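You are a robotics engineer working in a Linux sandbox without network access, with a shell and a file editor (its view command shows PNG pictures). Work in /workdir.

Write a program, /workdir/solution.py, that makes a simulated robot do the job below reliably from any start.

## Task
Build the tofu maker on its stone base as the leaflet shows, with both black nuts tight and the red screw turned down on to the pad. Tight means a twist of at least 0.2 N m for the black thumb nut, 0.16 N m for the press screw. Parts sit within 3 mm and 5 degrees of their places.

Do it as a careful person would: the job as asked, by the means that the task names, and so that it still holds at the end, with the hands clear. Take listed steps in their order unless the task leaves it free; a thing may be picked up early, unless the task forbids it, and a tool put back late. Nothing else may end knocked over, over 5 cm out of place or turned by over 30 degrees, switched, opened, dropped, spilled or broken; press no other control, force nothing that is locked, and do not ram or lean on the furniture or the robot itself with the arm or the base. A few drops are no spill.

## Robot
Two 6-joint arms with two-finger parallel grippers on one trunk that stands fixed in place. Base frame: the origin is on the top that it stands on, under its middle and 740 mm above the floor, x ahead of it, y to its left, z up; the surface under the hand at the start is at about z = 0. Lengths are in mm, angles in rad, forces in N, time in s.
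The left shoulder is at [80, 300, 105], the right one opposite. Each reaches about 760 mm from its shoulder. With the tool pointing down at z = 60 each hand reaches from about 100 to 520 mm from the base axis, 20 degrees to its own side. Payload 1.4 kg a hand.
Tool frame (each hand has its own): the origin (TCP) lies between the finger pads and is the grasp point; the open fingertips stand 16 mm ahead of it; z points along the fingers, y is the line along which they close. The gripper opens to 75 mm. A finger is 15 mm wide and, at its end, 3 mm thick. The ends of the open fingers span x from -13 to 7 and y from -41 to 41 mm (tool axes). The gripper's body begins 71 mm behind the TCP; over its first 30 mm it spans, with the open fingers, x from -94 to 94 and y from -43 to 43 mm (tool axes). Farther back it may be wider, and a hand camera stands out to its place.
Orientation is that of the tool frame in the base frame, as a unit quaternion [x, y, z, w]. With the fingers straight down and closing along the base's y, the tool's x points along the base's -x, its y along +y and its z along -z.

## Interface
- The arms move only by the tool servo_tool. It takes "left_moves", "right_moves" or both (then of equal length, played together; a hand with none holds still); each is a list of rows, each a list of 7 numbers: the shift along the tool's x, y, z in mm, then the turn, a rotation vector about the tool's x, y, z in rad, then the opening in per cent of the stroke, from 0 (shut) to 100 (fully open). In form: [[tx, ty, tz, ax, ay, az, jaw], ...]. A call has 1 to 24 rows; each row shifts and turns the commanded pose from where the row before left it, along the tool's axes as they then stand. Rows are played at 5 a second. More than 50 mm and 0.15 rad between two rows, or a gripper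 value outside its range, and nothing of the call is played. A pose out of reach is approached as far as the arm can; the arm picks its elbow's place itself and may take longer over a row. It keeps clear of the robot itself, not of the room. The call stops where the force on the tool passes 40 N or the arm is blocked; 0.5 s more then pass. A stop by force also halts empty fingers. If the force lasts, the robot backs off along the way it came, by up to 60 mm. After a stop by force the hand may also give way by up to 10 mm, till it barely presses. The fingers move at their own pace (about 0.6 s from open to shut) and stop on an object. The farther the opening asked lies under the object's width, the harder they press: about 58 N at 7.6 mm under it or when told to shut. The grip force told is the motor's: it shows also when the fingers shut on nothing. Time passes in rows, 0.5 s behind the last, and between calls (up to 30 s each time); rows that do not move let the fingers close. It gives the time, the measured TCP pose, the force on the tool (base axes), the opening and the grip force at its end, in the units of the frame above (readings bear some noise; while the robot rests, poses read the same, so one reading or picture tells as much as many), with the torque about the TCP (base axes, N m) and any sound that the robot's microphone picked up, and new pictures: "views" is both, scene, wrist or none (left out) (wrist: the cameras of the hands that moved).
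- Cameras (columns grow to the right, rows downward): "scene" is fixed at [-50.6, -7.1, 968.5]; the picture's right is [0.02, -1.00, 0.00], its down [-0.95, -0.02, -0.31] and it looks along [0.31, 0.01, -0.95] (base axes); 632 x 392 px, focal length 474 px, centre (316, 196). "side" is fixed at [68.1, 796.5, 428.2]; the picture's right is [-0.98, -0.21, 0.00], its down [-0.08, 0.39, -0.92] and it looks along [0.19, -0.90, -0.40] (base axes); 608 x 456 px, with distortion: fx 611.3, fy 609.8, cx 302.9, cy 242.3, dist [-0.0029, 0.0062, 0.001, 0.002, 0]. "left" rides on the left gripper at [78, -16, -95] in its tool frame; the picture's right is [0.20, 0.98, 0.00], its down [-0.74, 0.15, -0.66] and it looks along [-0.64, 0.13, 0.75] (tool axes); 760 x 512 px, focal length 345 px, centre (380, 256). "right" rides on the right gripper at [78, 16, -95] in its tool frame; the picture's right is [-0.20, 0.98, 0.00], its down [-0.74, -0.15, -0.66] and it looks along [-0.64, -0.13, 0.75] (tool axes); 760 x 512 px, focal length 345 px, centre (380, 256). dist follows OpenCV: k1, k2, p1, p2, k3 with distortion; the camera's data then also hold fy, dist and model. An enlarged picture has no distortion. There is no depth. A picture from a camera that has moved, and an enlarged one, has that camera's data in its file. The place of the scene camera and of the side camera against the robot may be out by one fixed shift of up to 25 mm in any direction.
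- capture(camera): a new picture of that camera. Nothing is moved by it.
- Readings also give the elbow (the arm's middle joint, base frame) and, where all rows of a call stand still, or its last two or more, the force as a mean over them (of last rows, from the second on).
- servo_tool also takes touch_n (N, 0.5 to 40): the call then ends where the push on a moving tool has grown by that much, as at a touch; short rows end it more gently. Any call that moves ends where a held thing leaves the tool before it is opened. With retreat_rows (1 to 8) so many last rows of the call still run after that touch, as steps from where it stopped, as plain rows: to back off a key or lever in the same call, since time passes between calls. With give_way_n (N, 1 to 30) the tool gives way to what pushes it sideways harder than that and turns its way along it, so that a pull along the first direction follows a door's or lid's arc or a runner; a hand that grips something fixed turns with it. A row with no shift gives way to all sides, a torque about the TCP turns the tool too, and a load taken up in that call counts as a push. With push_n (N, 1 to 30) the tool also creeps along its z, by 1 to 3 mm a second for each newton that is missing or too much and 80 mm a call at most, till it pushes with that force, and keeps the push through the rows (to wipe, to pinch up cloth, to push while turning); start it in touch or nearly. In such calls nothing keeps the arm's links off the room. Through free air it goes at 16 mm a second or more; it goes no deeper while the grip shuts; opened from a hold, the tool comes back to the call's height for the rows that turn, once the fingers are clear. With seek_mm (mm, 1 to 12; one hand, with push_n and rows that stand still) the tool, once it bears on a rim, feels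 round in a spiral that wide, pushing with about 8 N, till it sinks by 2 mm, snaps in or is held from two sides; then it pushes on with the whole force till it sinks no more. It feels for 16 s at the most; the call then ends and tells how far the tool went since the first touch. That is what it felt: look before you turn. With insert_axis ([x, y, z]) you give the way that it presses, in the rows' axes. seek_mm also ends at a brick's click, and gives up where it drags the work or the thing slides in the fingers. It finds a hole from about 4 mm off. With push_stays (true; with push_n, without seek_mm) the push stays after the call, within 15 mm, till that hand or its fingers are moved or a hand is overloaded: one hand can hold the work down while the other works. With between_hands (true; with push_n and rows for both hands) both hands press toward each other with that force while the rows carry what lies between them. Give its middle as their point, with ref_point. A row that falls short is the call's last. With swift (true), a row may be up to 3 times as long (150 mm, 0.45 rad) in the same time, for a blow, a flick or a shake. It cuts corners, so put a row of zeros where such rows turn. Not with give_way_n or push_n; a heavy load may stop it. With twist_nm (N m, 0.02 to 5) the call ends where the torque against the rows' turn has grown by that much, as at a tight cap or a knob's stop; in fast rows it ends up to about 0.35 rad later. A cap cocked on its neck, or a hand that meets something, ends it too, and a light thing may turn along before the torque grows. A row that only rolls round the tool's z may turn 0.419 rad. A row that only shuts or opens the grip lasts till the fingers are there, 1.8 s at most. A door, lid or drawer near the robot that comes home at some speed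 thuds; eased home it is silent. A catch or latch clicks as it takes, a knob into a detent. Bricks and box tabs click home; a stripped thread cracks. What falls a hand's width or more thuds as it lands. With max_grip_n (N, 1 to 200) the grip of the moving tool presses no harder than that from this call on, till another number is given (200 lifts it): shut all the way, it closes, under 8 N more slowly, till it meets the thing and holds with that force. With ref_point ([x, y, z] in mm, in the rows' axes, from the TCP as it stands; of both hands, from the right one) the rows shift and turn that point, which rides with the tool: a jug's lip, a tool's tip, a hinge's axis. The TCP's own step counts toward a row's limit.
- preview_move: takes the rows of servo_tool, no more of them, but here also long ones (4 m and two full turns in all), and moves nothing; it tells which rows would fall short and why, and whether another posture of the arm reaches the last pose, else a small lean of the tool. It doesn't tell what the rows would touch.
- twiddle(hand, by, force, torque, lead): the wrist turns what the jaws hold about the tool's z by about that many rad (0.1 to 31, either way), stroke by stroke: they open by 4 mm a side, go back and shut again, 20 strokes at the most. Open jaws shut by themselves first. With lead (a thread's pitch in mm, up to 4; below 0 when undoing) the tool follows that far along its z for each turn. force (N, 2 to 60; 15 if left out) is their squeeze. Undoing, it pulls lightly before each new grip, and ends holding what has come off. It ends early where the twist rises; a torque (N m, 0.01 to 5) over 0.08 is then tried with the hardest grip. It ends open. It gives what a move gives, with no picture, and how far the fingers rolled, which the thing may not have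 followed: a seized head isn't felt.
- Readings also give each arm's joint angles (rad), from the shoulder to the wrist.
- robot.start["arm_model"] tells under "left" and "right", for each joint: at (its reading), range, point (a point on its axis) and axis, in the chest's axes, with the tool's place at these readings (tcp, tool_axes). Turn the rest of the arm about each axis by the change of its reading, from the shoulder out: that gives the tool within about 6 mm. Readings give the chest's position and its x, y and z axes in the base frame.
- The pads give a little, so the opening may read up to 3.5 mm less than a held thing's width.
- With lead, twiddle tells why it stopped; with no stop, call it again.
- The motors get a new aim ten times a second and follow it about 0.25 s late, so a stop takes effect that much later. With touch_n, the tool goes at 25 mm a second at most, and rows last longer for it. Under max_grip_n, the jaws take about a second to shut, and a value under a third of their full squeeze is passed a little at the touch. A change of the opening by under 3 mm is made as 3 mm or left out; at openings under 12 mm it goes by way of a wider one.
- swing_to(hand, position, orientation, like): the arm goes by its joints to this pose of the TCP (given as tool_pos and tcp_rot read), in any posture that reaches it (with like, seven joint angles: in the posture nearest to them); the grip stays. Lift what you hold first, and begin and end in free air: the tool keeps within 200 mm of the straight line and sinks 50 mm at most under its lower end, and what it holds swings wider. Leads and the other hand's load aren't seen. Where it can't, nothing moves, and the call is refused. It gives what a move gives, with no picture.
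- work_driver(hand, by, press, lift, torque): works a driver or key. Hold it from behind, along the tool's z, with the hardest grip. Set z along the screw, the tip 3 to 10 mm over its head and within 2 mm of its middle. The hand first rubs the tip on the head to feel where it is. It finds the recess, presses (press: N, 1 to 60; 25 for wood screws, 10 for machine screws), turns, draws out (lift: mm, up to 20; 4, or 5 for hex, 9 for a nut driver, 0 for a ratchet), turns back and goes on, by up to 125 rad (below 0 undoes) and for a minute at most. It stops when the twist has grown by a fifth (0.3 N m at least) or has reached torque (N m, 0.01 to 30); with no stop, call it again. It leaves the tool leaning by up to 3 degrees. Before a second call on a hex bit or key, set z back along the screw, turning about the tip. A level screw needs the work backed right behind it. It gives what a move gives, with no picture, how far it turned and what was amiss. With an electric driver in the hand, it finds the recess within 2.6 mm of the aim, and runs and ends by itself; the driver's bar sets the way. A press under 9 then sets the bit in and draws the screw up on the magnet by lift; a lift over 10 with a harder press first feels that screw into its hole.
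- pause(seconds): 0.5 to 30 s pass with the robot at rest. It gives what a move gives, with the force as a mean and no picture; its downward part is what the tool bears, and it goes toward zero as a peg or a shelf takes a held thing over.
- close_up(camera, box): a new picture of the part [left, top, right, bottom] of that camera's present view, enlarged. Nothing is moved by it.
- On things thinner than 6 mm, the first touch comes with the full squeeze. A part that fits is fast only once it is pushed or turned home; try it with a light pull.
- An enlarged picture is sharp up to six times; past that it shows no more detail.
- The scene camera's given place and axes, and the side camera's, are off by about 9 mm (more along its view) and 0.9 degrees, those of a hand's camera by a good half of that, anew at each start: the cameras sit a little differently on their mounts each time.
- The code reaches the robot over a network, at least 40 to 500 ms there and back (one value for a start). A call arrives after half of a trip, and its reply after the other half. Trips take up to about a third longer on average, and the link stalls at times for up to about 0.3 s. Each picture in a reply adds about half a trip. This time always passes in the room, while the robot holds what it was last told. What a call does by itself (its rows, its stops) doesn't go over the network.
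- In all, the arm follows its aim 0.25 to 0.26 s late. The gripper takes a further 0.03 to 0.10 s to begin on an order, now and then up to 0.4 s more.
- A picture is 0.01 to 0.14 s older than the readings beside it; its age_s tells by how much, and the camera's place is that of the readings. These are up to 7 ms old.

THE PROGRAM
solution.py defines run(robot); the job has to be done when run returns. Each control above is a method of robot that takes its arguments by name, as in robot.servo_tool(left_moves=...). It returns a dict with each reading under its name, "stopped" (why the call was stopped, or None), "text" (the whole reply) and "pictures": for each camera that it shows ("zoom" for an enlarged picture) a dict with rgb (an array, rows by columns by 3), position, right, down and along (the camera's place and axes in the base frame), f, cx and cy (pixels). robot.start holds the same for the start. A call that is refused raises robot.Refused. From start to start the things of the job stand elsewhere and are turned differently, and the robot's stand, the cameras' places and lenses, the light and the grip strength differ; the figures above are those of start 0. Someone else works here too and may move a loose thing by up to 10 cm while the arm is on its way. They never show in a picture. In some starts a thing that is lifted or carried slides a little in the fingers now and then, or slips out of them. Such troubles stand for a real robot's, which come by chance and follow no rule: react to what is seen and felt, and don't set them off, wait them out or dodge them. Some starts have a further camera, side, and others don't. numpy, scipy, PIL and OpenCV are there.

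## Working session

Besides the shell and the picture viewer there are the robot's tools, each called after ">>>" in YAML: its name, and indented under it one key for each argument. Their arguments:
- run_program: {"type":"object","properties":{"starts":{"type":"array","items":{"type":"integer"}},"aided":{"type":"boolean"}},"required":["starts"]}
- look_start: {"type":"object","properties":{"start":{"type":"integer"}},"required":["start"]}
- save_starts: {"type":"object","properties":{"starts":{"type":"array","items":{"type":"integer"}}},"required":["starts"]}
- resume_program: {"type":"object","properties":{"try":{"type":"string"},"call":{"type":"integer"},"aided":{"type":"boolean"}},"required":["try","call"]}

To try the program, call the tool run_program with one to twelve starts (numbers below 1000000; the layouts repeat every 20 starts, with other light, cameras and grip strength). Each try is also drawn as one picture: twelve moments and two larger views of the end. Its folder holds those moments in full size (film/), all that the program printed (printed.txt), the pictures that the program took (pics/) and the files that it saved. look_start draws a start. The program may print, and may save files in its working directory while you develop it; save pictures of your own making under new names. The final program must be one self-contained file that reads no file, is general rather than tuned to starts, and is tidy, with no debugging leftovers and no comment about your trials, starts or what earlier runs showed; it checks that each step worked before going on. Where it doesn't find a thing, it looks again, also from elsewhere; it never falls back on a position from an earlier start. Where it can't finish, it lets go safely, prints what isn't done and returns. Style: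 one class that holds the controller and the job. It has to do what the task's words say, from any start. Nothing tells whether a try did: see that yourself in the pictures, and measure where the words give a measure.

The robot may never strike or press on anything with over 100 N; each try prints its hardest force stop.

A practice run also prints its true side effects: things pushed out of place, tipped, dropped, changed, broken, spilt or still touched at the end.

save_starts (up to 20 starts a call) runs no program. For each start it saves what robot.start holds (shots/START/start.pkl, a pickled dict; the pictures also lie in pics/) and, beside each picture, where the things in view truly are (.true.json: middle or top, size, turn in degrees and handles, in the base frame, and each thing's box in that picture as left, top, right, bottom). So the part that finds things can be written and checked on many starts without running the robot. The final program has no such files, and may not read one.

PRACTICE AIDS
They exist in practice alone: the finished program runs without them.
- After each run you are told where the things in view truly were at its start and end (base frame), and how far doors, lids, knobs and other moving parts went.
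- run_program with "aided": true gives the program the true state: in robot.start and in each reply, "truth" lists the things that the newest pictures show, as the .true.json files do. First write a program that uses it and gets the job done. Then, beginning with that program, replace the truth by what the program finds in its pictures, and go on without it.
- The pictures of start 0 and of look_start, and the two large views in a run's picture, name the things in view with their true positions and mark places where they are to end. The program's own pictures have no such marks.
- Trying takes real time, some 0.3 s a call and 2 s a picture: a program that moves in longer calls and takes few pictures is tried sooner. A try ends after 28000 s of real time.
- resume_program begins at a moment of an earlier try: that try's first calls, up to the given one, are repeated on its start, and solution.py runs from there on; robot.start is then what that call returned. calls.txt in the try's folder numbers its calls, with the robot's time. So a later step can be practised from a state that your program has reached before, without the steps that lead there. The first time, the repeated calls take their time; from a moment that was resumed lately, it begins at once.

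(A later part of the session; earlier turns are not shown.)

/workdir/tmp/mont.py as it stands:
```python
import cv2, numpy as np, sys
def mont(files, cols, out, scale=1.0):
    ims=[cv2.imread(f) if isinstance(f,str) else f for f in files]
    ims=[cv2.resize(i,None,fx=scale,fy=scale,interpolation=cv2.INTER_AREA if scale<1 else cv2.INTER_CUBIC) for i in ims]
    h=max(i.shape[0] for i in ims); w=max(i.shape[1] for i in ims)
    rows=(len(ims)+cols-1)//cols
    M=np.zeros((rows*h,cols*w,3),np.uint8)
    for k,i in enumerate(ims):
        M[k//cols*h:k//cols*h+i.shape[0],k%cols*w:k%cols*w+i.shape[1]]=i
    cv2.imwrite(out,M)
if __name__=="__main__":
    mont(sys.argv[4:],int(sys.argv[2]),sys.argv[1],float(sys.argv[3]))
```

View /workdir/tmp/a.png

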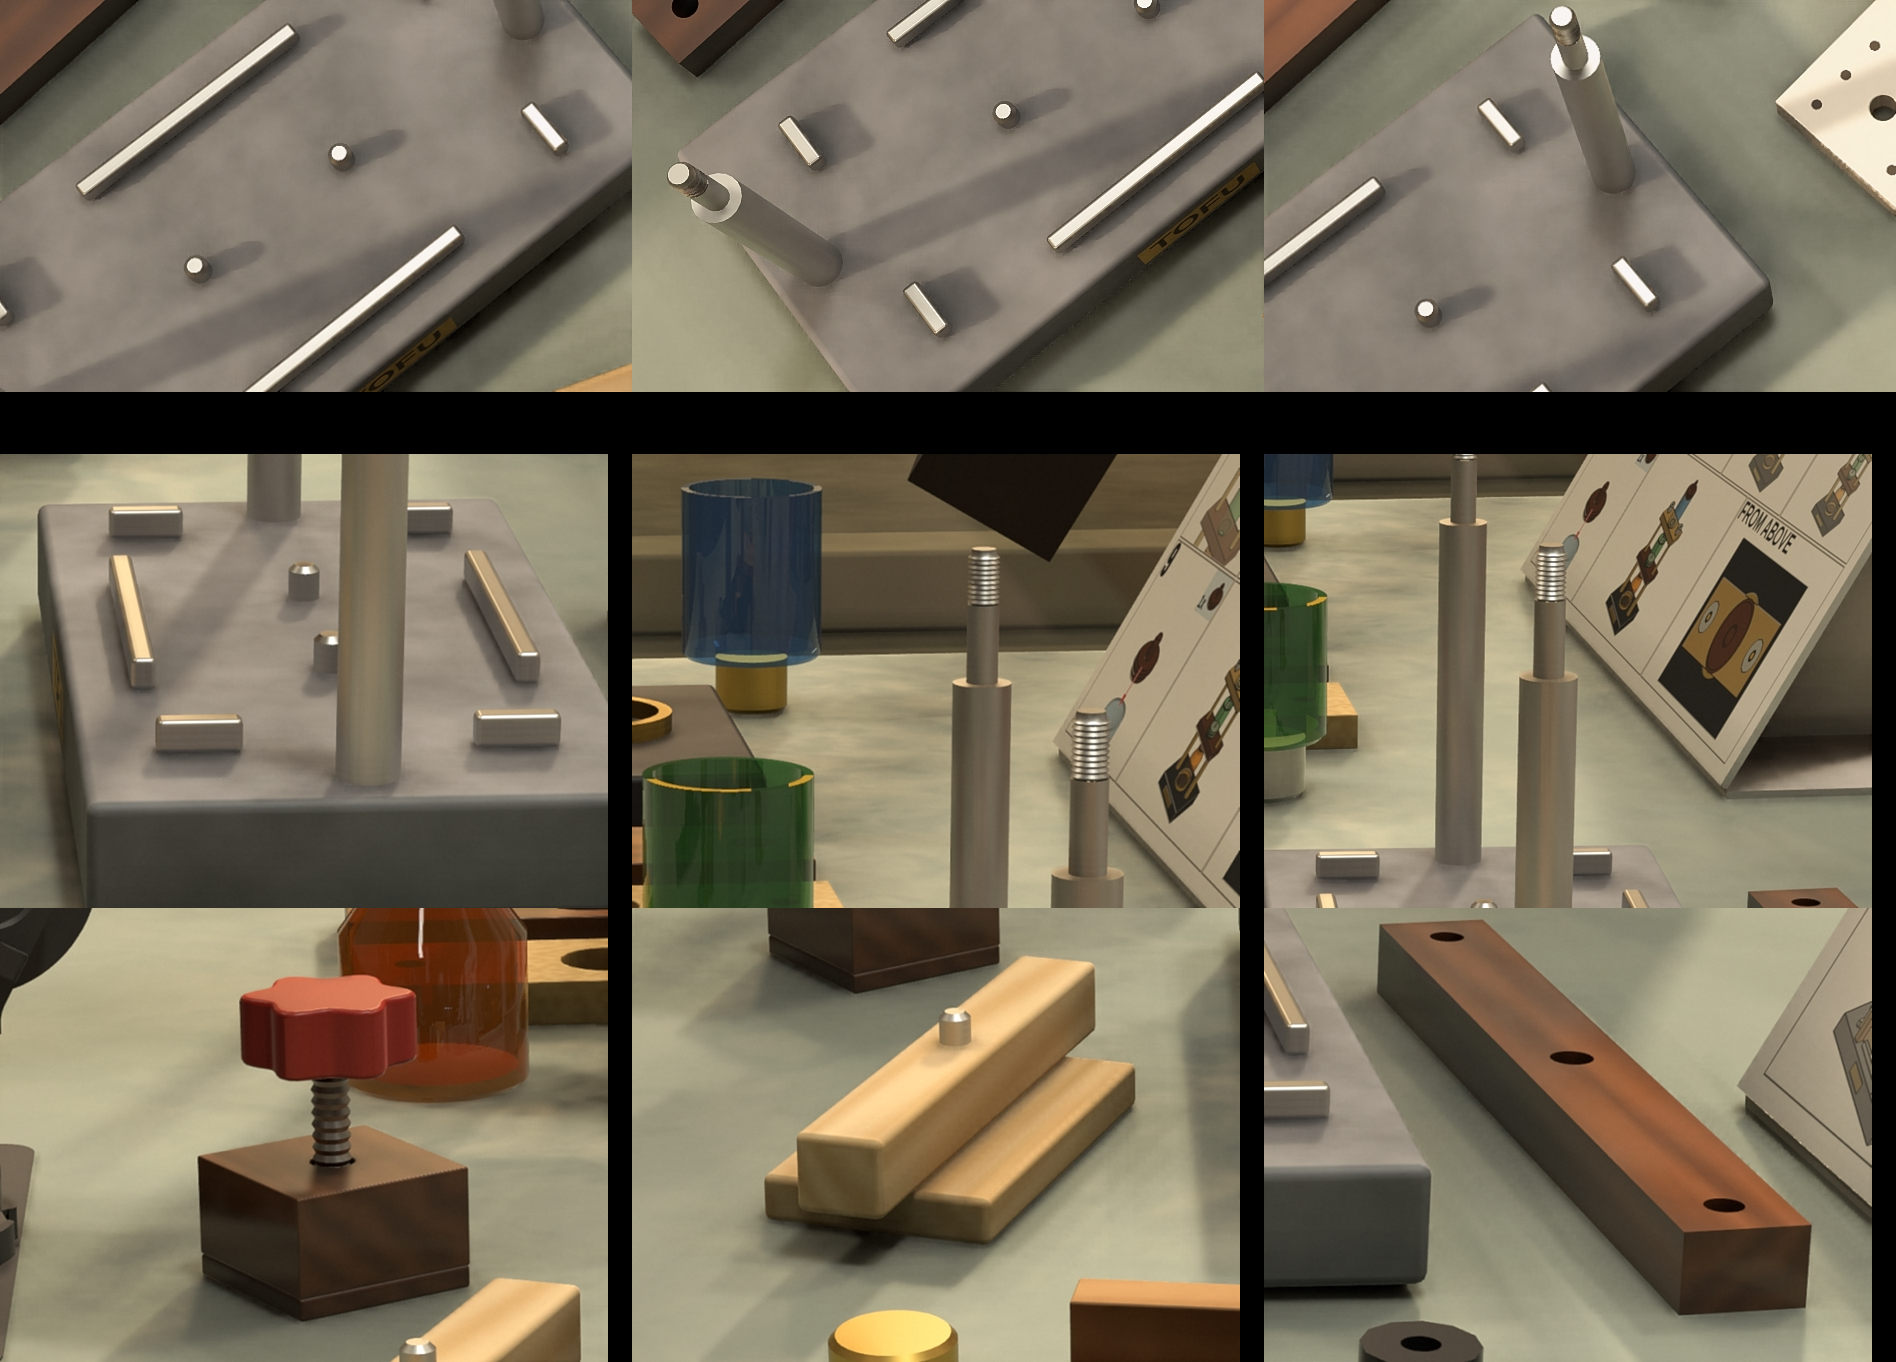

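View /workdir/tmp/b.png

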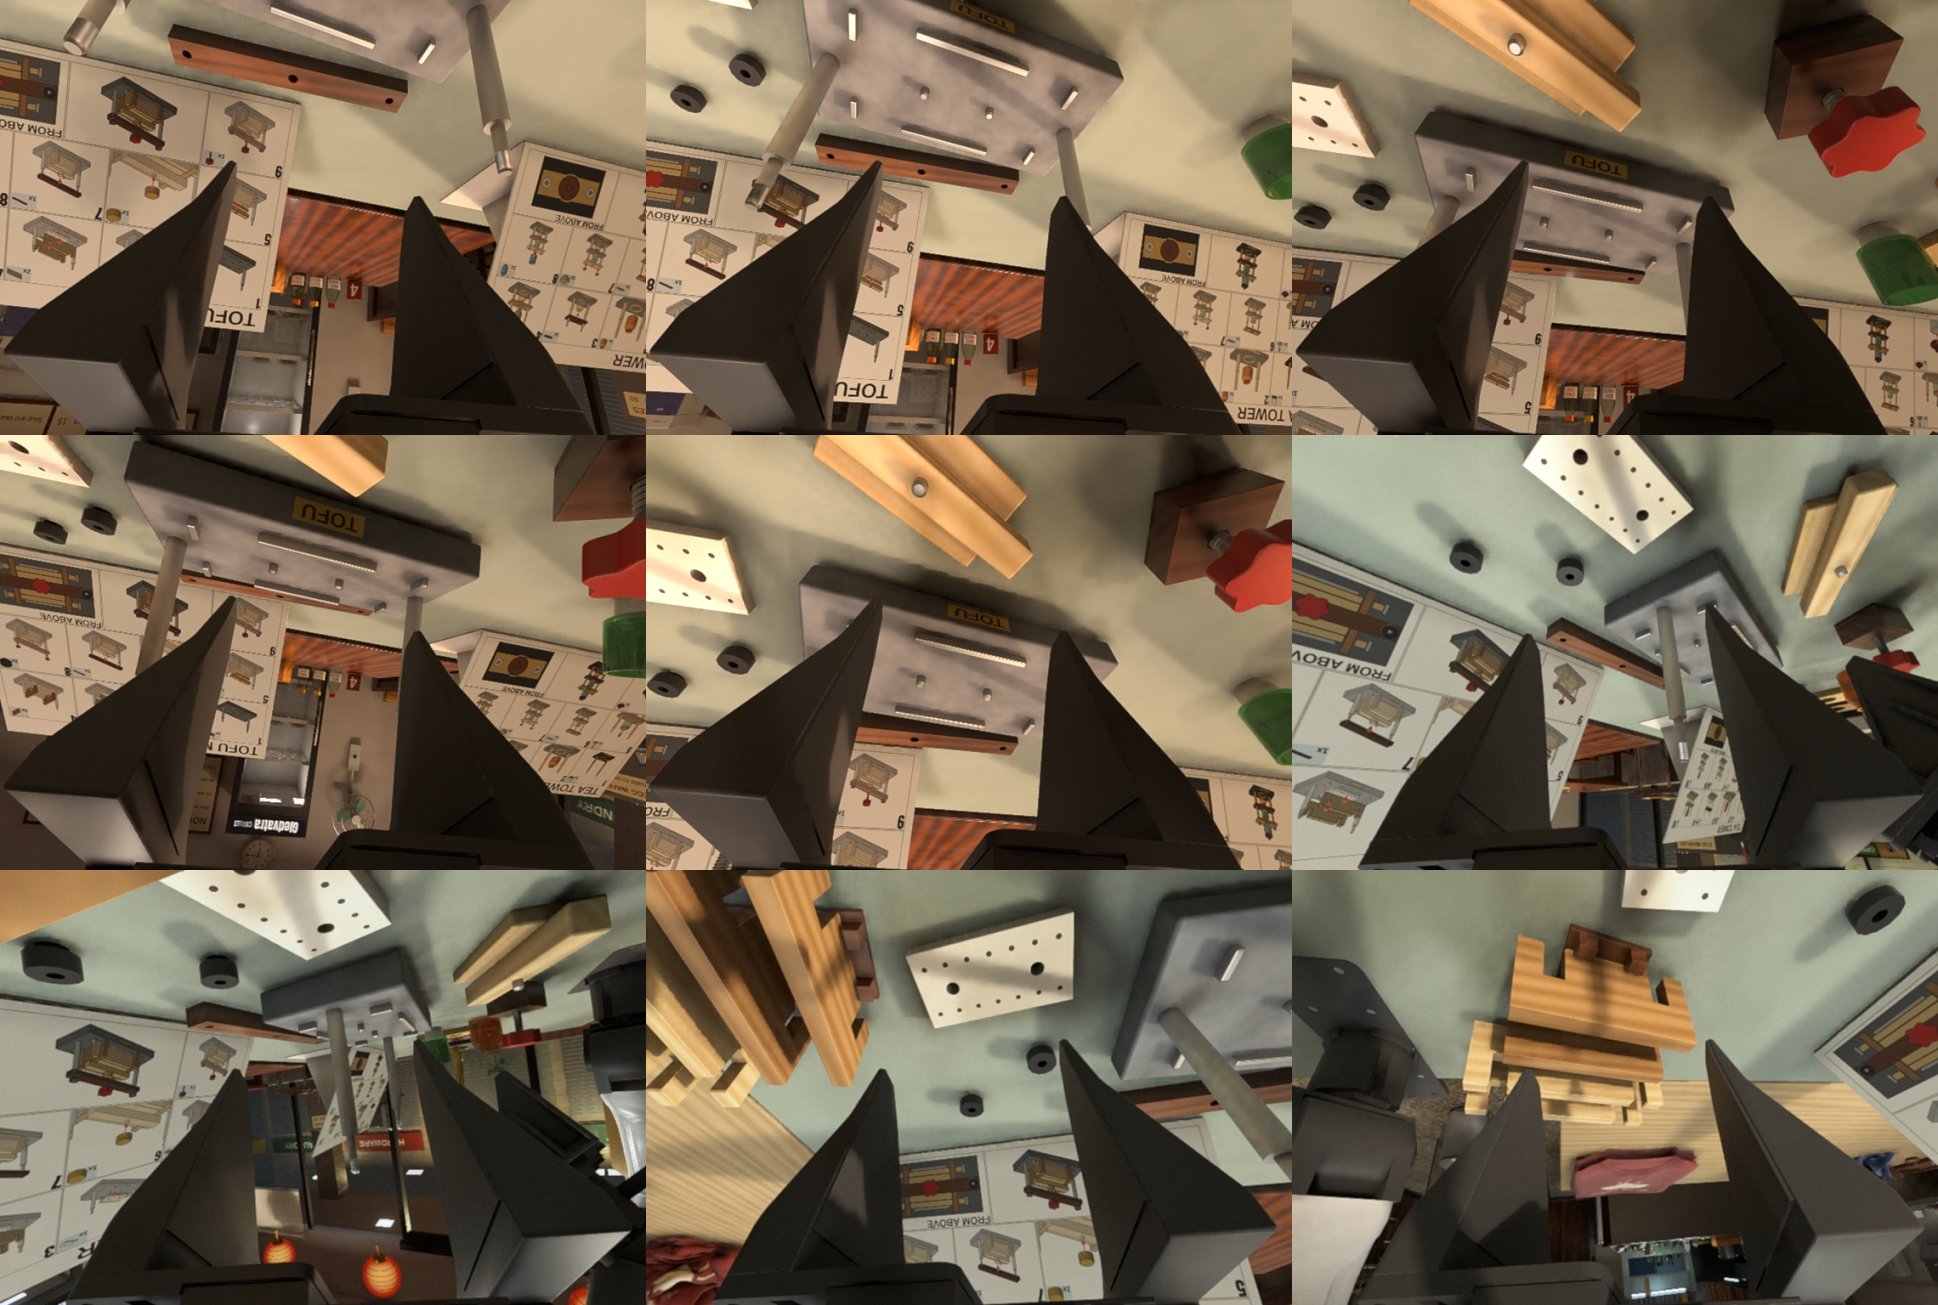

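```bash
cd /workdir; python3 - <<'E'
import pickle,glob,collections
c=collections.Counter()
for f in glob.glob('shots/*/start.pkl'):
    s=pickle.load(open(f,'rb'))
    for n,p in s['pictures'].items(): c[(n,p['rgb'].shape,p.get('model'),p['f'] if n in('left','right') else 0)]+=1
for k in sorted(c,key=str): print(k,c[k])
E
mkdir -p src
cat > src/a_math.py <<'E'
from types import SimpleNamespace

import cv2
import numpy as np
from scipy.spatial import ConvexHull
from scipy.spatial.transform import Rotation

X, Y, Z = np.eye(3)
DEG = np.pi / 180


# ---------------------------------------------------------------- rigid motions

def unit(v):
    v = np.asarray(v, float)
    return v / np.maximum(np.linalg.norm(v, axis=-1, keepdims=True), 1e-12)


def dot(a, b):
    return np.einsum("...i,...i->...", a, b)


def turn(vector):
    return cv2.Rodrigues(np.asarray(vector, float))[0]


def turn_vector(matrix):
    return Rotation.from_matrix(matrix).as_rotvec()


def pose(place=(0, 0, 0), axes=None):
    T = np.eye(4)
    T[:3, 3] = place
    if axes is not None:
        T[:3, :3] = axes
    return T


def flat_pose(x, y, z=0.0, yaw=0.0):
    return pose((x, y, z), turn(Z * yaw))


def inverse(T):
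    return pose(-T[:3, :3].T @ T[:3, 3], T[:3, :3].T)


def apply(T, points):
    return np.asarray(points, float) @ T[:3, :3].T + T[:3, 3]


def nudged(T, step):
    """T after a shift and a turn along its own axes."""
    return T @ pose(step[:3], turn(step[3:]))


def between(A, B):
    """The shift and turn, along A's axes, that lead from A to B."""
    D = inverse(A) @ B
    return np.r_[D[:3, 3], turn_vector(D[:3, :3])]


def shifted(T, shift):
    return pose(T[:3, 3] + shift, T[:3, :3])


def yaw_of(T):
    return np.arctan2(T[1, 0], T[0, 0])


def wrap(angle, period=2 * np.pi):
    return (angle + period / 2) % period - period / 2


def spread(*sigmas):
    """A pose covariance from three sigmas in mm and three in degrees."""
    return np.diag((np.array(sigmas, float) * [1, 1, 1, DEG, DEG, DEG]) ** 2)

E
cat > src/b_shape.py <<'E'

# ---------------------------------------------------------------- shapes
# A shape is a list of short edge pieces, which are matched with the pictures,
# and a list of convex solids, which hide what lies behind them.

CONVEX, CONCAVE, TUBE = range(3)
PIECE_MM = 4.0


def new_shape():
    return SimpleNamespace(rows=[], solids=[], corners=[], edges=0)


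def add_pieces(shape, points, tangents, face_a, face_b, length, radius, kind, weight):
    n = len(points)
    vectors = [np.broadcast_to(v, (n, 3)) for v in (points, tangents, face_a, face_b)]
    numbers = np.tile([length, radius, kind, weight, shape.edges], (n, 1))
    shape.rows.append(np.hstack(vectors + [numbers]))
    shape.edges += 1


def add_line(shape, start, end, face_a, face_b, radius=0.0, kind=CONVEX, weight=1.0):
    start, end = np.array(start, float), np.array(end, float)
    along = unit(end - start)
    length = np.linalg.norm(end - start) - 2 * (0.5 if kind == TUBE else radius + 0.3)
    n = max(1, round(length / PIECE_MM))
    offsets = ((np.arange(n) + 0.5) / n - 0.5) * length
    add_pieces(shape, (start + end) / 2 + offsets[:, None] * along, along, unit(face_a), unit(face_b),
               length / n, radius, kind, weight)


def add_rim(shape, centre, size, face_a, face_b, radius=0.0, kind=CONVEX, weight=1.0):
    """A level circle; its two faces are given as (outward, upward)."""
    n = int(np.clip(round(size * 2), 8, 24))
    angles = (np.arange(n) + 0.5) * 2 * np.pi / n
    out = np.c_[np.cos(angles), np.sin(angles), np.zeros(n)]
    a, b = (unit(out * face[0] + Z * face[1]) for face in (face_a, face_b))
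    add_pieces(shape, centre + out * size, np.cross(Z, out), a, b, 2 * np.pi * size / n, radius, kind, weight)


def add_solid(shape, corners):
    corners = np.array(corners, float)
    shape.solids.append(np.unique(ConvexHull(corners).equations.round(6), axis=0))
    shape.corners.append(corners)


def box_corners(low, high):
    return np.array([(x, y, z) for x in (low[0], high[0]) for y in (low[1], high[1]) for z in (low[2], high[2])], float)


def add_prism(shape, outline, axes, span, radius=0.0, weight=1.0):
    """The edges of a counter-clockwise outline, drawn out along the third axis."""
    u, v, w = axes
    corners = [u * a + v * b for a, b in outline]
    sides = [unit(corners[(i + 1) % len(corners)] - c) for i, c in enumerate(corners)]
    normals = [u * (side @ v) - v * (side @ u) for side in sides]
    for i, corner in enumerate(corners):
        following = corners[(i + 1) % len(corners)]
        for level, face in zip(span, (-w, w)):
            add_line(shape, corner + w * level, following + w * level, normals[i], face, radius, weight=weight)
        convex = sides[i] @ normals[i - 1] < 0
        add_line(shape, corner + w * span[0], corner + w * span[1], normals[i - 1], normals[i],
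                 radius if convex else 0.0, CONVEX if convex else CONCAVE, weight)


def add_box(shape, centre, size, radius=0.0, weight=1.0):
    """A box that stands on the given centre of its underside."""
    low = np.array(centre, float) - [size[0] / 2, size[1] / 2, 0]
    high = low + size
    outline = [(low[0], low[1]), (high[0], low[1]), (high[0], high[1]), (low[0], high[1])]
    add_prism(shape, outline, (X, Y, Z), (low[2], high[2]), radius, weight)
    add_solid(shape, box_corners(low, high))


def add_turned(shape, foot, profile, radius=0.0, weight=1.0):
    """An upright turned part, from its (radius, height) profile, bottom first."""
    foot = np.array(foot, float)
    faces = [(0, -1)] + [unit([b[1] - a[1], a[0] - b[0]]) for a, b in zip(profile, profile[1:])] + [(0, 1)]
    for i, (size, height) in enumerate(profile):
        add_rim(shape, foot + Z * height, size, faces[i], faces[i + 1], radius, weight=weight)
    for (size, low), (next_size, high) in zip(profile, profile[1:]):
        if size == next_size:
            for side in (X, -X):
                add_line(shape, foot + Z * low, foot + Z * high, side, side, size, TUBE, weight)
    angles = np.arange(12) * np.pi / 6
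    add_solid(shape, [foot + (size * np.cos(a), size * np.sin(a), height) for size, height in profile for a in angles])


def add_hole(shape, centre, size, up=1, weight=1.0):
    add_rim(shape, np.array(centre, float), size, (0, up), (-1, 0), weight=weight)


def finished(shape):
    rows = np.vstack(shape.rows) if shape.rows else np.zeros((0, 17))
    balls = [(c.mean(0), np.linalg.norm(c - c.mean(0), axis=1).max()) for c in shape.corners]
    return SimpleNamespace(point=rows[:, 0:3], tangent=rows[:, 3:6], face_a=rows[:, 6:9], face_b=rows[:, 9:12],
                           length=rows[:, 12], radius=rows[:, 13], kind=rows[:, 14], weight=rows[:, 15],
                           edge=rows[:, 16].astype(int), solids=shape.solids, corners=shape.corners, balls=balls)

E
cat > src/d_fit.py <<'E'

# ---------------------------------------------------------------- fitting shapes to pictures

def new_frame(local, parent=None, cov=None, shape=None, name="", margin=0.0):
    """A rigid frame; cov is how uncertain its pose in its parent is."""
    return SimpleNamespace(local=local, parent=parent, cov=cov, shape=shape, name=name, margin=margin)


def chain(frame):
    return [] if frame is None else chain(frame.parent) + [frame]


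def world(frame):
    return frame.local if frame.parent is None else world(frame.parent) @ frame.local


def camera_pose(picture):
    axes = np.c_[picture["right"], picture["down"], picture["along"]]
    return pose(picture["position"], Rotation.from_matrix(axes).as_matrix())


def new_view(picture, frame):
    rgb = np.ascontiguousarray(picture["rgb"])
    f, cx, cy = picture["f"], picture["cx"] - 0.5, picture["cy"] - 0.5
    if "dist" in picture:
        lens = np.array([[f, 0, cx], [0, picture.get("fy", f), cy], [0, 0, 1]])
        rgb = cv2.undistort(rgb, lens, np.array(picture["dist"], float), None,
                            np.array([[f, 0, cx], [0, f, cy], [0, 0, 1]]))
    smooth = cv2.GaussianBlur(rgb.astype(np.float32), (0, 0), 0.6)
    slopes = [cv2.Scharr(smooth, cv2.CV_32F, *way, scale=1 / 32) for way in ((1, 0), (0, 1))]
    return SimpleNamespace(rgb=rgb, smooth=smooth, slopes=slopes, f=f, centre=np.array([cx, cy]),
                           size=np.array(rgb.shape[1::-1]), frame=frame)


def project(view, points):
    """The pixels of points that are given in the camera's frame."""
    return view.centre + view.f * points[..., :2] / np.maximum(points[..., 2:], 1.0)


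def pixels_of(view, points):
    return project(view, apply(inverse(world(view.frame)), points))


def sample(image, pixels):
    flat = pixels.reshape(len(pixels), -1, 2).astype(np.float32)
    values = cv2.remap(image, flat, None, cv2.INTER_LINEAR, borderMode=cv2.BORDER_REPLICATE)
    return values.reshape(pixels.shape[:-1] + image.shape[2:])


def hidden(points, eye, blockers, own=None):
    """Which of the points (world frame) lie behind a solid as seen from the eye."""
    out = np.zeros(len(points), bool)
    for body in blockers:
        back = inverse(world(body))
        start = apply(back, points)
        ray = apply(back, eye) - start
        squared = dot(ray, ray)
        grown = -0.3 if body is own else body.margin - 0.3
        for planes, (centre, size) in zip(body.shape.solids, body.shape.balls):
            nearest = start + ray * np.clip(dot(centre - start, ray) / squared, 0, 1)[:, None] - centre
            near = np.flatnonzero(~out & (dot(nearest, nearest) < (size + 2 * abs(grown)) ** 2))
            if len(near):
                height = start[near] @ planes[:, :3].T + planes[:, 3] - grown
                rate = ray[near] @ planes[:, :3].T
                crossing = -height / np.where(np.abs(rate) < 1e-9, 1e-9, rate)
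                enters = np.where(rate <= -1e-9, crossing, 0).max(1)
                leaves = np.where(rate > -1e-9, crossing, 1).min(1)
                out[near] = np.maximum(enters, 0) < np.minimum(leaves, 1)
    return out


def outline(view, body, blockers):
    """The edge pieces of a body that a view should show, and how they lie in it."""
    s = body.shape
    T, camera = world(body), world(view.frame)
    toward = unit(apply(inverse(T), camera[:3, 3]) - s.point)
    front_a, front_b = dot(s.face_a, toward), dot(s.face_b, toward)
    middle = unit(s.face_a + s.face_b)
    across = unit(np.cross(s.tangent, toward))
    tube = s.kind == TUBE
    crease = ~tube & (front_a > 0) & (front_b > 0)
    limb = tube | (s.kind == CONVEX) & ((front_a > 0) != (front_b > 0))
    across *= np.where(tube, middle[:, 0], np.where(dot(across, middle) < 0, -1, 1))[:, None]
    inset = np.where(tube, 0, s.radius / (1 + dot(s.face_a, s.face_b)))[:, None] * (s.face_a + s.face_b)
    local = s.point - inset + s.radius[:, None] * np.where(crease[:, None], middle, across)
    to_camera = inverse(camera) @ T
    points = apply(to_camera, local)
    pixel = project(view, points)
    run = project(view, points + s.tangent @ to_camera[:3, :3].T * 0.1) - pixel
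    length = np.linalg.norm(run, axis=1) * 10 * s.length
    keep = np.flatnonzero((crease | limb) & (points[:, 2] > 15) & (length > 0.5)
                          & (pixel > 3).all(1) & (pixel < view.size - 4).all(1))
    keep = keep[~hidden(apply(T, local[keep]), camera[:3, 3], blockers, body)]
    along = unit(run[keep])
    normal = along[:, ::-1] * [1, -1]
    outward = project(view, points[keep] + across[keep] @ to_camera[:3, :3].T * 0.1) - pixel[keep]
    normal *= np.where(dot(normal, outward) < 0, -1, 1)[:, None]
    blur_mm = np.where(crease, 0.15 + 0.5 * s.radius, 0.12)[keep]
    return SimpleNamespace(view=view, body=body, index=keep, local=local[keep], pixel=pixel[keep], along=along,
                           normal=normal, length=length[keep], limb=limb[keep],
                           sigma=np.hypot(0.3, blur_mm * view.f / points[keep, 2]),
                           weight=(s.weight * np.where(crease, 0.5, 1) * np.minimum(length / 5, 1))[keep])


def find_edges(seen, reach):
    """Adds to each piece the strongest image edges within reach along its normal."""
    steps = np.arange(-reach - 1, reach + 2, dtype=float)
    sideways = np.array([-0.36, -0.12, 0.12, 0.36]) * np.minimum(seen.length, 14)[:, None]
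    spots = (seen.pixel[:, None, None] + steps[:, None, None] * seen.normal[:, None, None]
             + sideways[:, None, :, None] * seen.along[:, None, None])
    gx, gy = (sample(slope, spots).mean(2) for slope in seen.view.slopes)
    level = sample(seen.view.smooth, spots[:, :, 1]).mean(2)
    nx, ny = seen.normal[:, 0, None, None], seen.normal[:, 1, None, None]
    rise, drift = gx * nx + gy * ny, gx * ny - gy * nx
    slope = np.sqrt(dot(rise, rise))
    strength = np.sqrt(np.maximum(slope ** 2 - 3 * dot(drift, drift), 0)) / (level + 40)
    before, here, after = slope[:, :-2], slope[:, 1:-1], slope[:, 2:]
    strength = np.where((here > before) & (here >= after), strength[:, 1:-1], 0)
    offset = steps[1:-1] + np.clip(0.5 * (before - after) / np.minimum(before + after - 2 * here, -1e-6), -0.5, 0.5)
    best = np.argsort(-strength, axis=1)[:, :6]
    strength = np.take_along_axis(strength, best, 1)
    seen.offset = np.take_along_axis(offset, best, 1)
    seen.strength = strength ** 2 / (strength ** 2 + 0.07 ** 2) * (strength > 0.02)


def sensitivity(seen, frames):
    """How far each piece moves along its normal (px) for small motions of the frames."""
    camera = world(seen.view.frame)
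    points = apply(world(seen.body), seen.local)
    local = apply(inverse(camera), points)
    pull = np.c_[seen.normal, -dot(seen.normal, local[:, :2]) / local[:, 2]] * (seen.view.f / local[:, 2:])
    pull = pull @ camera[:3, :3].T
    rows = np.zeros((len(points), 6 * len(frames)))
    body_chain, camera_chain = ({id(f) for f in chain(end)} for end in (seen.body, seen.view.frame))
    for i, frame in enumerate(frames):
        sign = (id(frame) in body_chain) - (id(frame) in camera_chain)
        if sign:
            T = world(frame)
            rows[:, 6 * i:6 * i + 3] = sign * pull @ T[:3, :3]
            rows[:, 6 * i + 3:6 * i + 6] = sign * np.cross(points - T[:3, 3], pull) @ T[:3, :3]
    return rows


def look_for(views, bodies, blockers, reach):
    found = [outline(view, body, blockers) for view in views for body in bodies]
    found = [seen for seen in found if len(seen.index)]
    for seen in found:
        find_edges(seen, reach)
    return found


def support(found):
    """How much of the expected edge length lies on image edges: (share, amount)."""
    hits = total = 0.0
    for seen in found:
        close = np.exp(-0.5 * (seen.offset / (seen.sigma[:, None] + 0.5)) ** 2)
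        hits += seen.weight @ (np.sqrt(seen.strength) * close).max(1)
        total += seen.weight.sum()
    return hits / max(total, 1e-6), hits


def fit(views, bodies, blockers, frames, slack=(4, 2, 1, 0.3), priors=None):
    """Moves the frames so that the bodies' edges meet the pictures' edges; gives each frame's new covariance."""
    priors = priors or [frame.local for frame in frames]
    prior_weight = np.zeros((6 * len(frames),) * 2)
    for i, frame in enumerate(frames):
        prior_weight[6 * i:6 * i + 6, 6 * i:6 * i + 6] = np.linalg.inv(frame.cov)
    hessian = prior_weight
    for play in slack:
        found = look_for(views, bodies, blockers, int(2.5 * play) + 3)
        if not found:
            break
        rows = np.vstack([sensitivity(seen, frames) for seen in found])
        offset, strength, sigma, weight = (np.concatenate([getattr(seen, key) for seen in found])
                                           for key in ("offset", "strength", "sigma", "weight"))
        home = np.concatenate([between(frame.local, prior) for frame, prior in zip(frames, priors)])
        step = np.zeros(rows.shape[1])
        for shrink in (1.0, 1.0, 0.85, 0.85, 0.7, 0.6):
            width = np.hypot(sigma + 0.2, play * shrink)[:, None]
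            odds = strength * np.exp(-0.5 * ((offset - (rows @ step)[:, None]) / width) ** 2)
            total = odds.sum(1) + 1e-9
            trust = 0.15 * weight * total / (total + 0.1) / (sigma ** 2 + (0.25 * play) ** 2)
            hessian = rows.T @ (rows * trust[:, None]) + prior_weight
            step = np.linalg.solve(hessian, rows.T @ (trust * dot(odds, offset) / total) + prior_weight @ home)
        for i, frame in enumerate(frames):
            frame.local = nudged(frame.local, step[6 * i:6 * i + 6])
    cov = np.linalg.inv(hessian)
    return [cov[6 * i:6 * i + 6, 6 * i:6 * i + 6] for i in range(len(frames))]

E
cat > tmp/dev.py <<'E'
import pickle,sys,glob,json,time
for _f in ('a_math','b_shape','d_fit'): exec(open(f'/workdir/src/{_f}.py').read())
np.set_printoptions(precision=2,suppress=True,linewidth=170)
from mont import mont
def overlay(view,bodies,blockers,scale=1):
    im=cv2.resize(view.rgb[...,::-1],None,fx=scale,fy=scale,interpolation=cv2.INTER_CUBIC).copy()
    for b in bodies:
        s=outline(view,b,blockers)
        for p,a,l,lb in zip(s.pixel,s.along,s.length,s.limb):
            q=[tuple((((p+k*a*min(l,14)*0.3)+0.5)*scale*16-8).astype(int).tolist()) for k in(-1,1)]
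            cv2.line(im,q[0],q[1],(0,255,0) if lb else (255,255,0),1,cv2.LINE_AA,4)
    return im
def d6(v): return np.r_[v[:3],v[3:]/DEG]
E
cat > tmp/dims0.py <<'E'
from dev import *
D0=dict(bl=250,bw=130,bh=24,br=2.5,px=108,pr=7,psh=142,tr=4,ptop=176,ry=46.5,rl=90,rw=5,rh=6,rr=1,sx=88.5,sy=37,sw=5,sl=20,sh=6,pinx=28,pinr=4,pinh=9,pinc=1.4,
 dl=108,dw=60,dh=12,dr=.5,dhx=28,dhr=4.7,dsr=1.8,dsx=14,dsy=20,
 wl=170,wt=12,wh=60,wr=.8,wni=54,wno=70,wnd=30,vl=120,vni=29,vno=45,vnd=30,vr=.8,
 ol=106,ow=59,oh=12,orad=1.5,hl=148,hw=20,hh=20,hr=1.5,opr=4,opc=1.4,
 padr=14,padh=16,padc=1.5,cl=246,cw=30,ch=20,chx=108,chr=4.7,ccr=5.5,nr=13,nh=16,nhr=4,
 kr=22,kh=18,ksr=5,kv=17,stw=50,sth=32)
def shapes(D):
    d=SimpleNamespace(**D);S={}
    s=new_shape(); add_box(s,(0,0,0),(d.bl,d.bw,d.bh),d.br)
    for k in(-1,1):
        add_turned(s,(k*d.px,0,0),[(d.pr,d.bh),(d.pr,d.psh)])
        add_turned(s,(k*d.px,0,0),[(d.tr,d.psh),(d.tr,d.ptop-1),(d.tr-1,d.ptop)])
        add_turned(s,(k*d.pinx,0,d.bh),[(d.pinr,0),(d.pinr,d.pinh-d.pinc),(d.pinr-d.pinc,d.pinh)])
        add_box(s,(0,k*d.ry,d.bh),(d.rl,d.rw,d.rh),d.rr)
        for j in(-1,1): add_box(s,(j*d.sx,k*d.sy,d.bh),(d.sw,d.sl,d.sh),d.rr)
    S['tofu maker base']=s
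    s=new_shape(); add_box(s,(0,0,0),(d.dl,d.dw,d.dh),d.dr)
    for k in(-1,1):
        add_hole(s,(k*d.dhx,0,d.dh),d.dhr)
        for j in range(-3,4): add_hole(s,(j*d.dsx,k*d.dsy,d.dh),d.dsr)
    S['drain plate']=s
    def wall(l,ni,no,nd,r,up):
        s=new_shape();h=d.wh;l/=2
        o=[(-l,0),(l,0),(l,h),(no,h),(no,h-nd),(ni,h-nd),(ni,h),(-ni,h),(-ni,h-nd),(-no,h-nd),(-no,h),(-l,h)]
        bx=[(-l,l,0,h-nd),(-ni,ni,h-nd,h),(no,l,h-nd,h),(-l,-no,h-nd,h)]
        if not up: o=[(a,h-b) for a,b in o[::-1]]; bx=[(a,b,h-e,h-c) for a,b,c,e in bx]
        add_prism(s,o,(X,Z,Y),(-d.wt/2,d.wt/2),r)
        for a,b,c,e in bx: add_solid(s,box_corners((a,-d.wt/2,c),(b,d.wt/2,e)))
        return s
    S['long mould wall']=wall(d.wl,d.wni,d.wno,d.wnd,d.wr,1);S['short mould wall']=wall(d.vl,d.vni,d.vno,d.vnd,d.vr,0)
    s=new_shape(); add_box(s,(0,0,0),(d.ol,d.ow,d.oh),d.orad); add_box(s,(0,0,d.oh),(d.hl,d.hw,d.hh),d.hr)
    add_turned(s,(0,0,0),[(d.opr,d.oh+d.hh),(d.opr,40-d.opc),(d.opr-d.opc,40)]); S['pressing board']=s
    s=new_shape(); add_turned(s,(0,0,0),[(d.padr,0),(d.padr,d.padh-d.padc),(d.padr-d.padc,d.padh)]);S['pressure pad']=s
    s=new_shape(); add_box(s,(0,0,0),(d.cl,d.cw,d.ch))
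    for x,r in((-d.chx,d.chr),(0,d.ccr),(d.chx,d.chr)): add_hole(s,(x,0,d.ch),r)
    S['cross beam']=s
    s=new_shape(); add_turned(s,(0,0,0),[(d.nr,0),(d.nr,d.nh)]);add_hole(s,(0,0,d.nh),d.nhr);S['black thumb nut']=s
    s=new_shape(); add_box(s,(0,0,0),(d.stw,d.stw,d.sth));S['screw stand']=s
    return {k:finished(v) for k,v in S.items()}
def bodies_from(truth,S):
    return [new_frame(flat_pose(*t['centre'][:2],t['foot_top_z'][0],t['yaw']*DEG),None,spread(.4,.4,.01,.01,.01,.4),S[t['name']],t['name']) for t in truth if t['name'] in S]
if __name__=='__main__':
    S=shapes(D0); ims=[]
    st=pickle.load(open('/workdir/runs/005_start6/log.pkl','rb'))
    B=bodies_from(st[0][1]['truth'],S)
    cams={c:new_frame(camera_pose(st[0][1]['pictures'][c]),None,spread(10,10,15,1,1,1)) for c in('scene','side')}
    V={c:[] for c in cams}
    for e in st:
        if e[0] in cams: V[e[0]].append(new_view(e[1]['pictures']['zoom'],cams[e[0]]))
    for k in range(5,9):
        p=json.load(open(f'/workdir/runs/004_start6/pics/00{k}_zoom.json')); p['rgb']=cv2.imread(f'/workdir/runs/004_start6/pics/00{k}_zoom.png')[...,::-1]
        V['scene'].append(new_view(p,cams['scene']))
    for c in cams:
        v0=new_view(st[0][1]['pictures'][c],cams[c]); T0=cams[c].local
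        t=time.time();fit([v0],B,B,[cams[c]],(8,6,4,3,2,1));print(c,d6(between(T0,cams[c].local)),support(look_for([v0],B,B,3)),time.time()-t)
        fit(V[c],B,B,[cams[c]],(8,6,4,3,2,1),[T0]);print(c,d6(between(T0,cams[c].local)),support(look_for(V[c],B,B,3)))
        ims+=[overlay(v,B,B) for v in V[c]]
    mont(ims[:12],3,'/workdir/tmp/a.png')
E
cd tmp; python3 dims0.py
```

```text
('left', (512, 760, 3), None, 345.0) 40
('right', (512, 760, 3), None, 345.0) 40
('scene', (392, 632, 3), None, 0) 40
('side', (456, 608, 3), 'radial', 0) 40
scene [15.77 -7.45 23.27 -0.19 -0.32  0.12] (np.float64(0.6689854154051446), np.float64(383.8893246471964)) 0.2810952663421631
scene [14.47 -2.56 24.88  0.14 -0.26  0.09] (np.float64(0.511703498155685), np.float64(1624.0135256962699))
side [  0.42  10.25 -19.23  -0.    -0.24  -0.44] (np.float64(0.677681835451718), np.float64(426.67619238190116)) 0.23711752891540527
side [ -2.88   9.61 -20.    -0.03  -0.05  -0.43] (np.float64(0.4569611793709105), np.float64(513.7156891534934))
```

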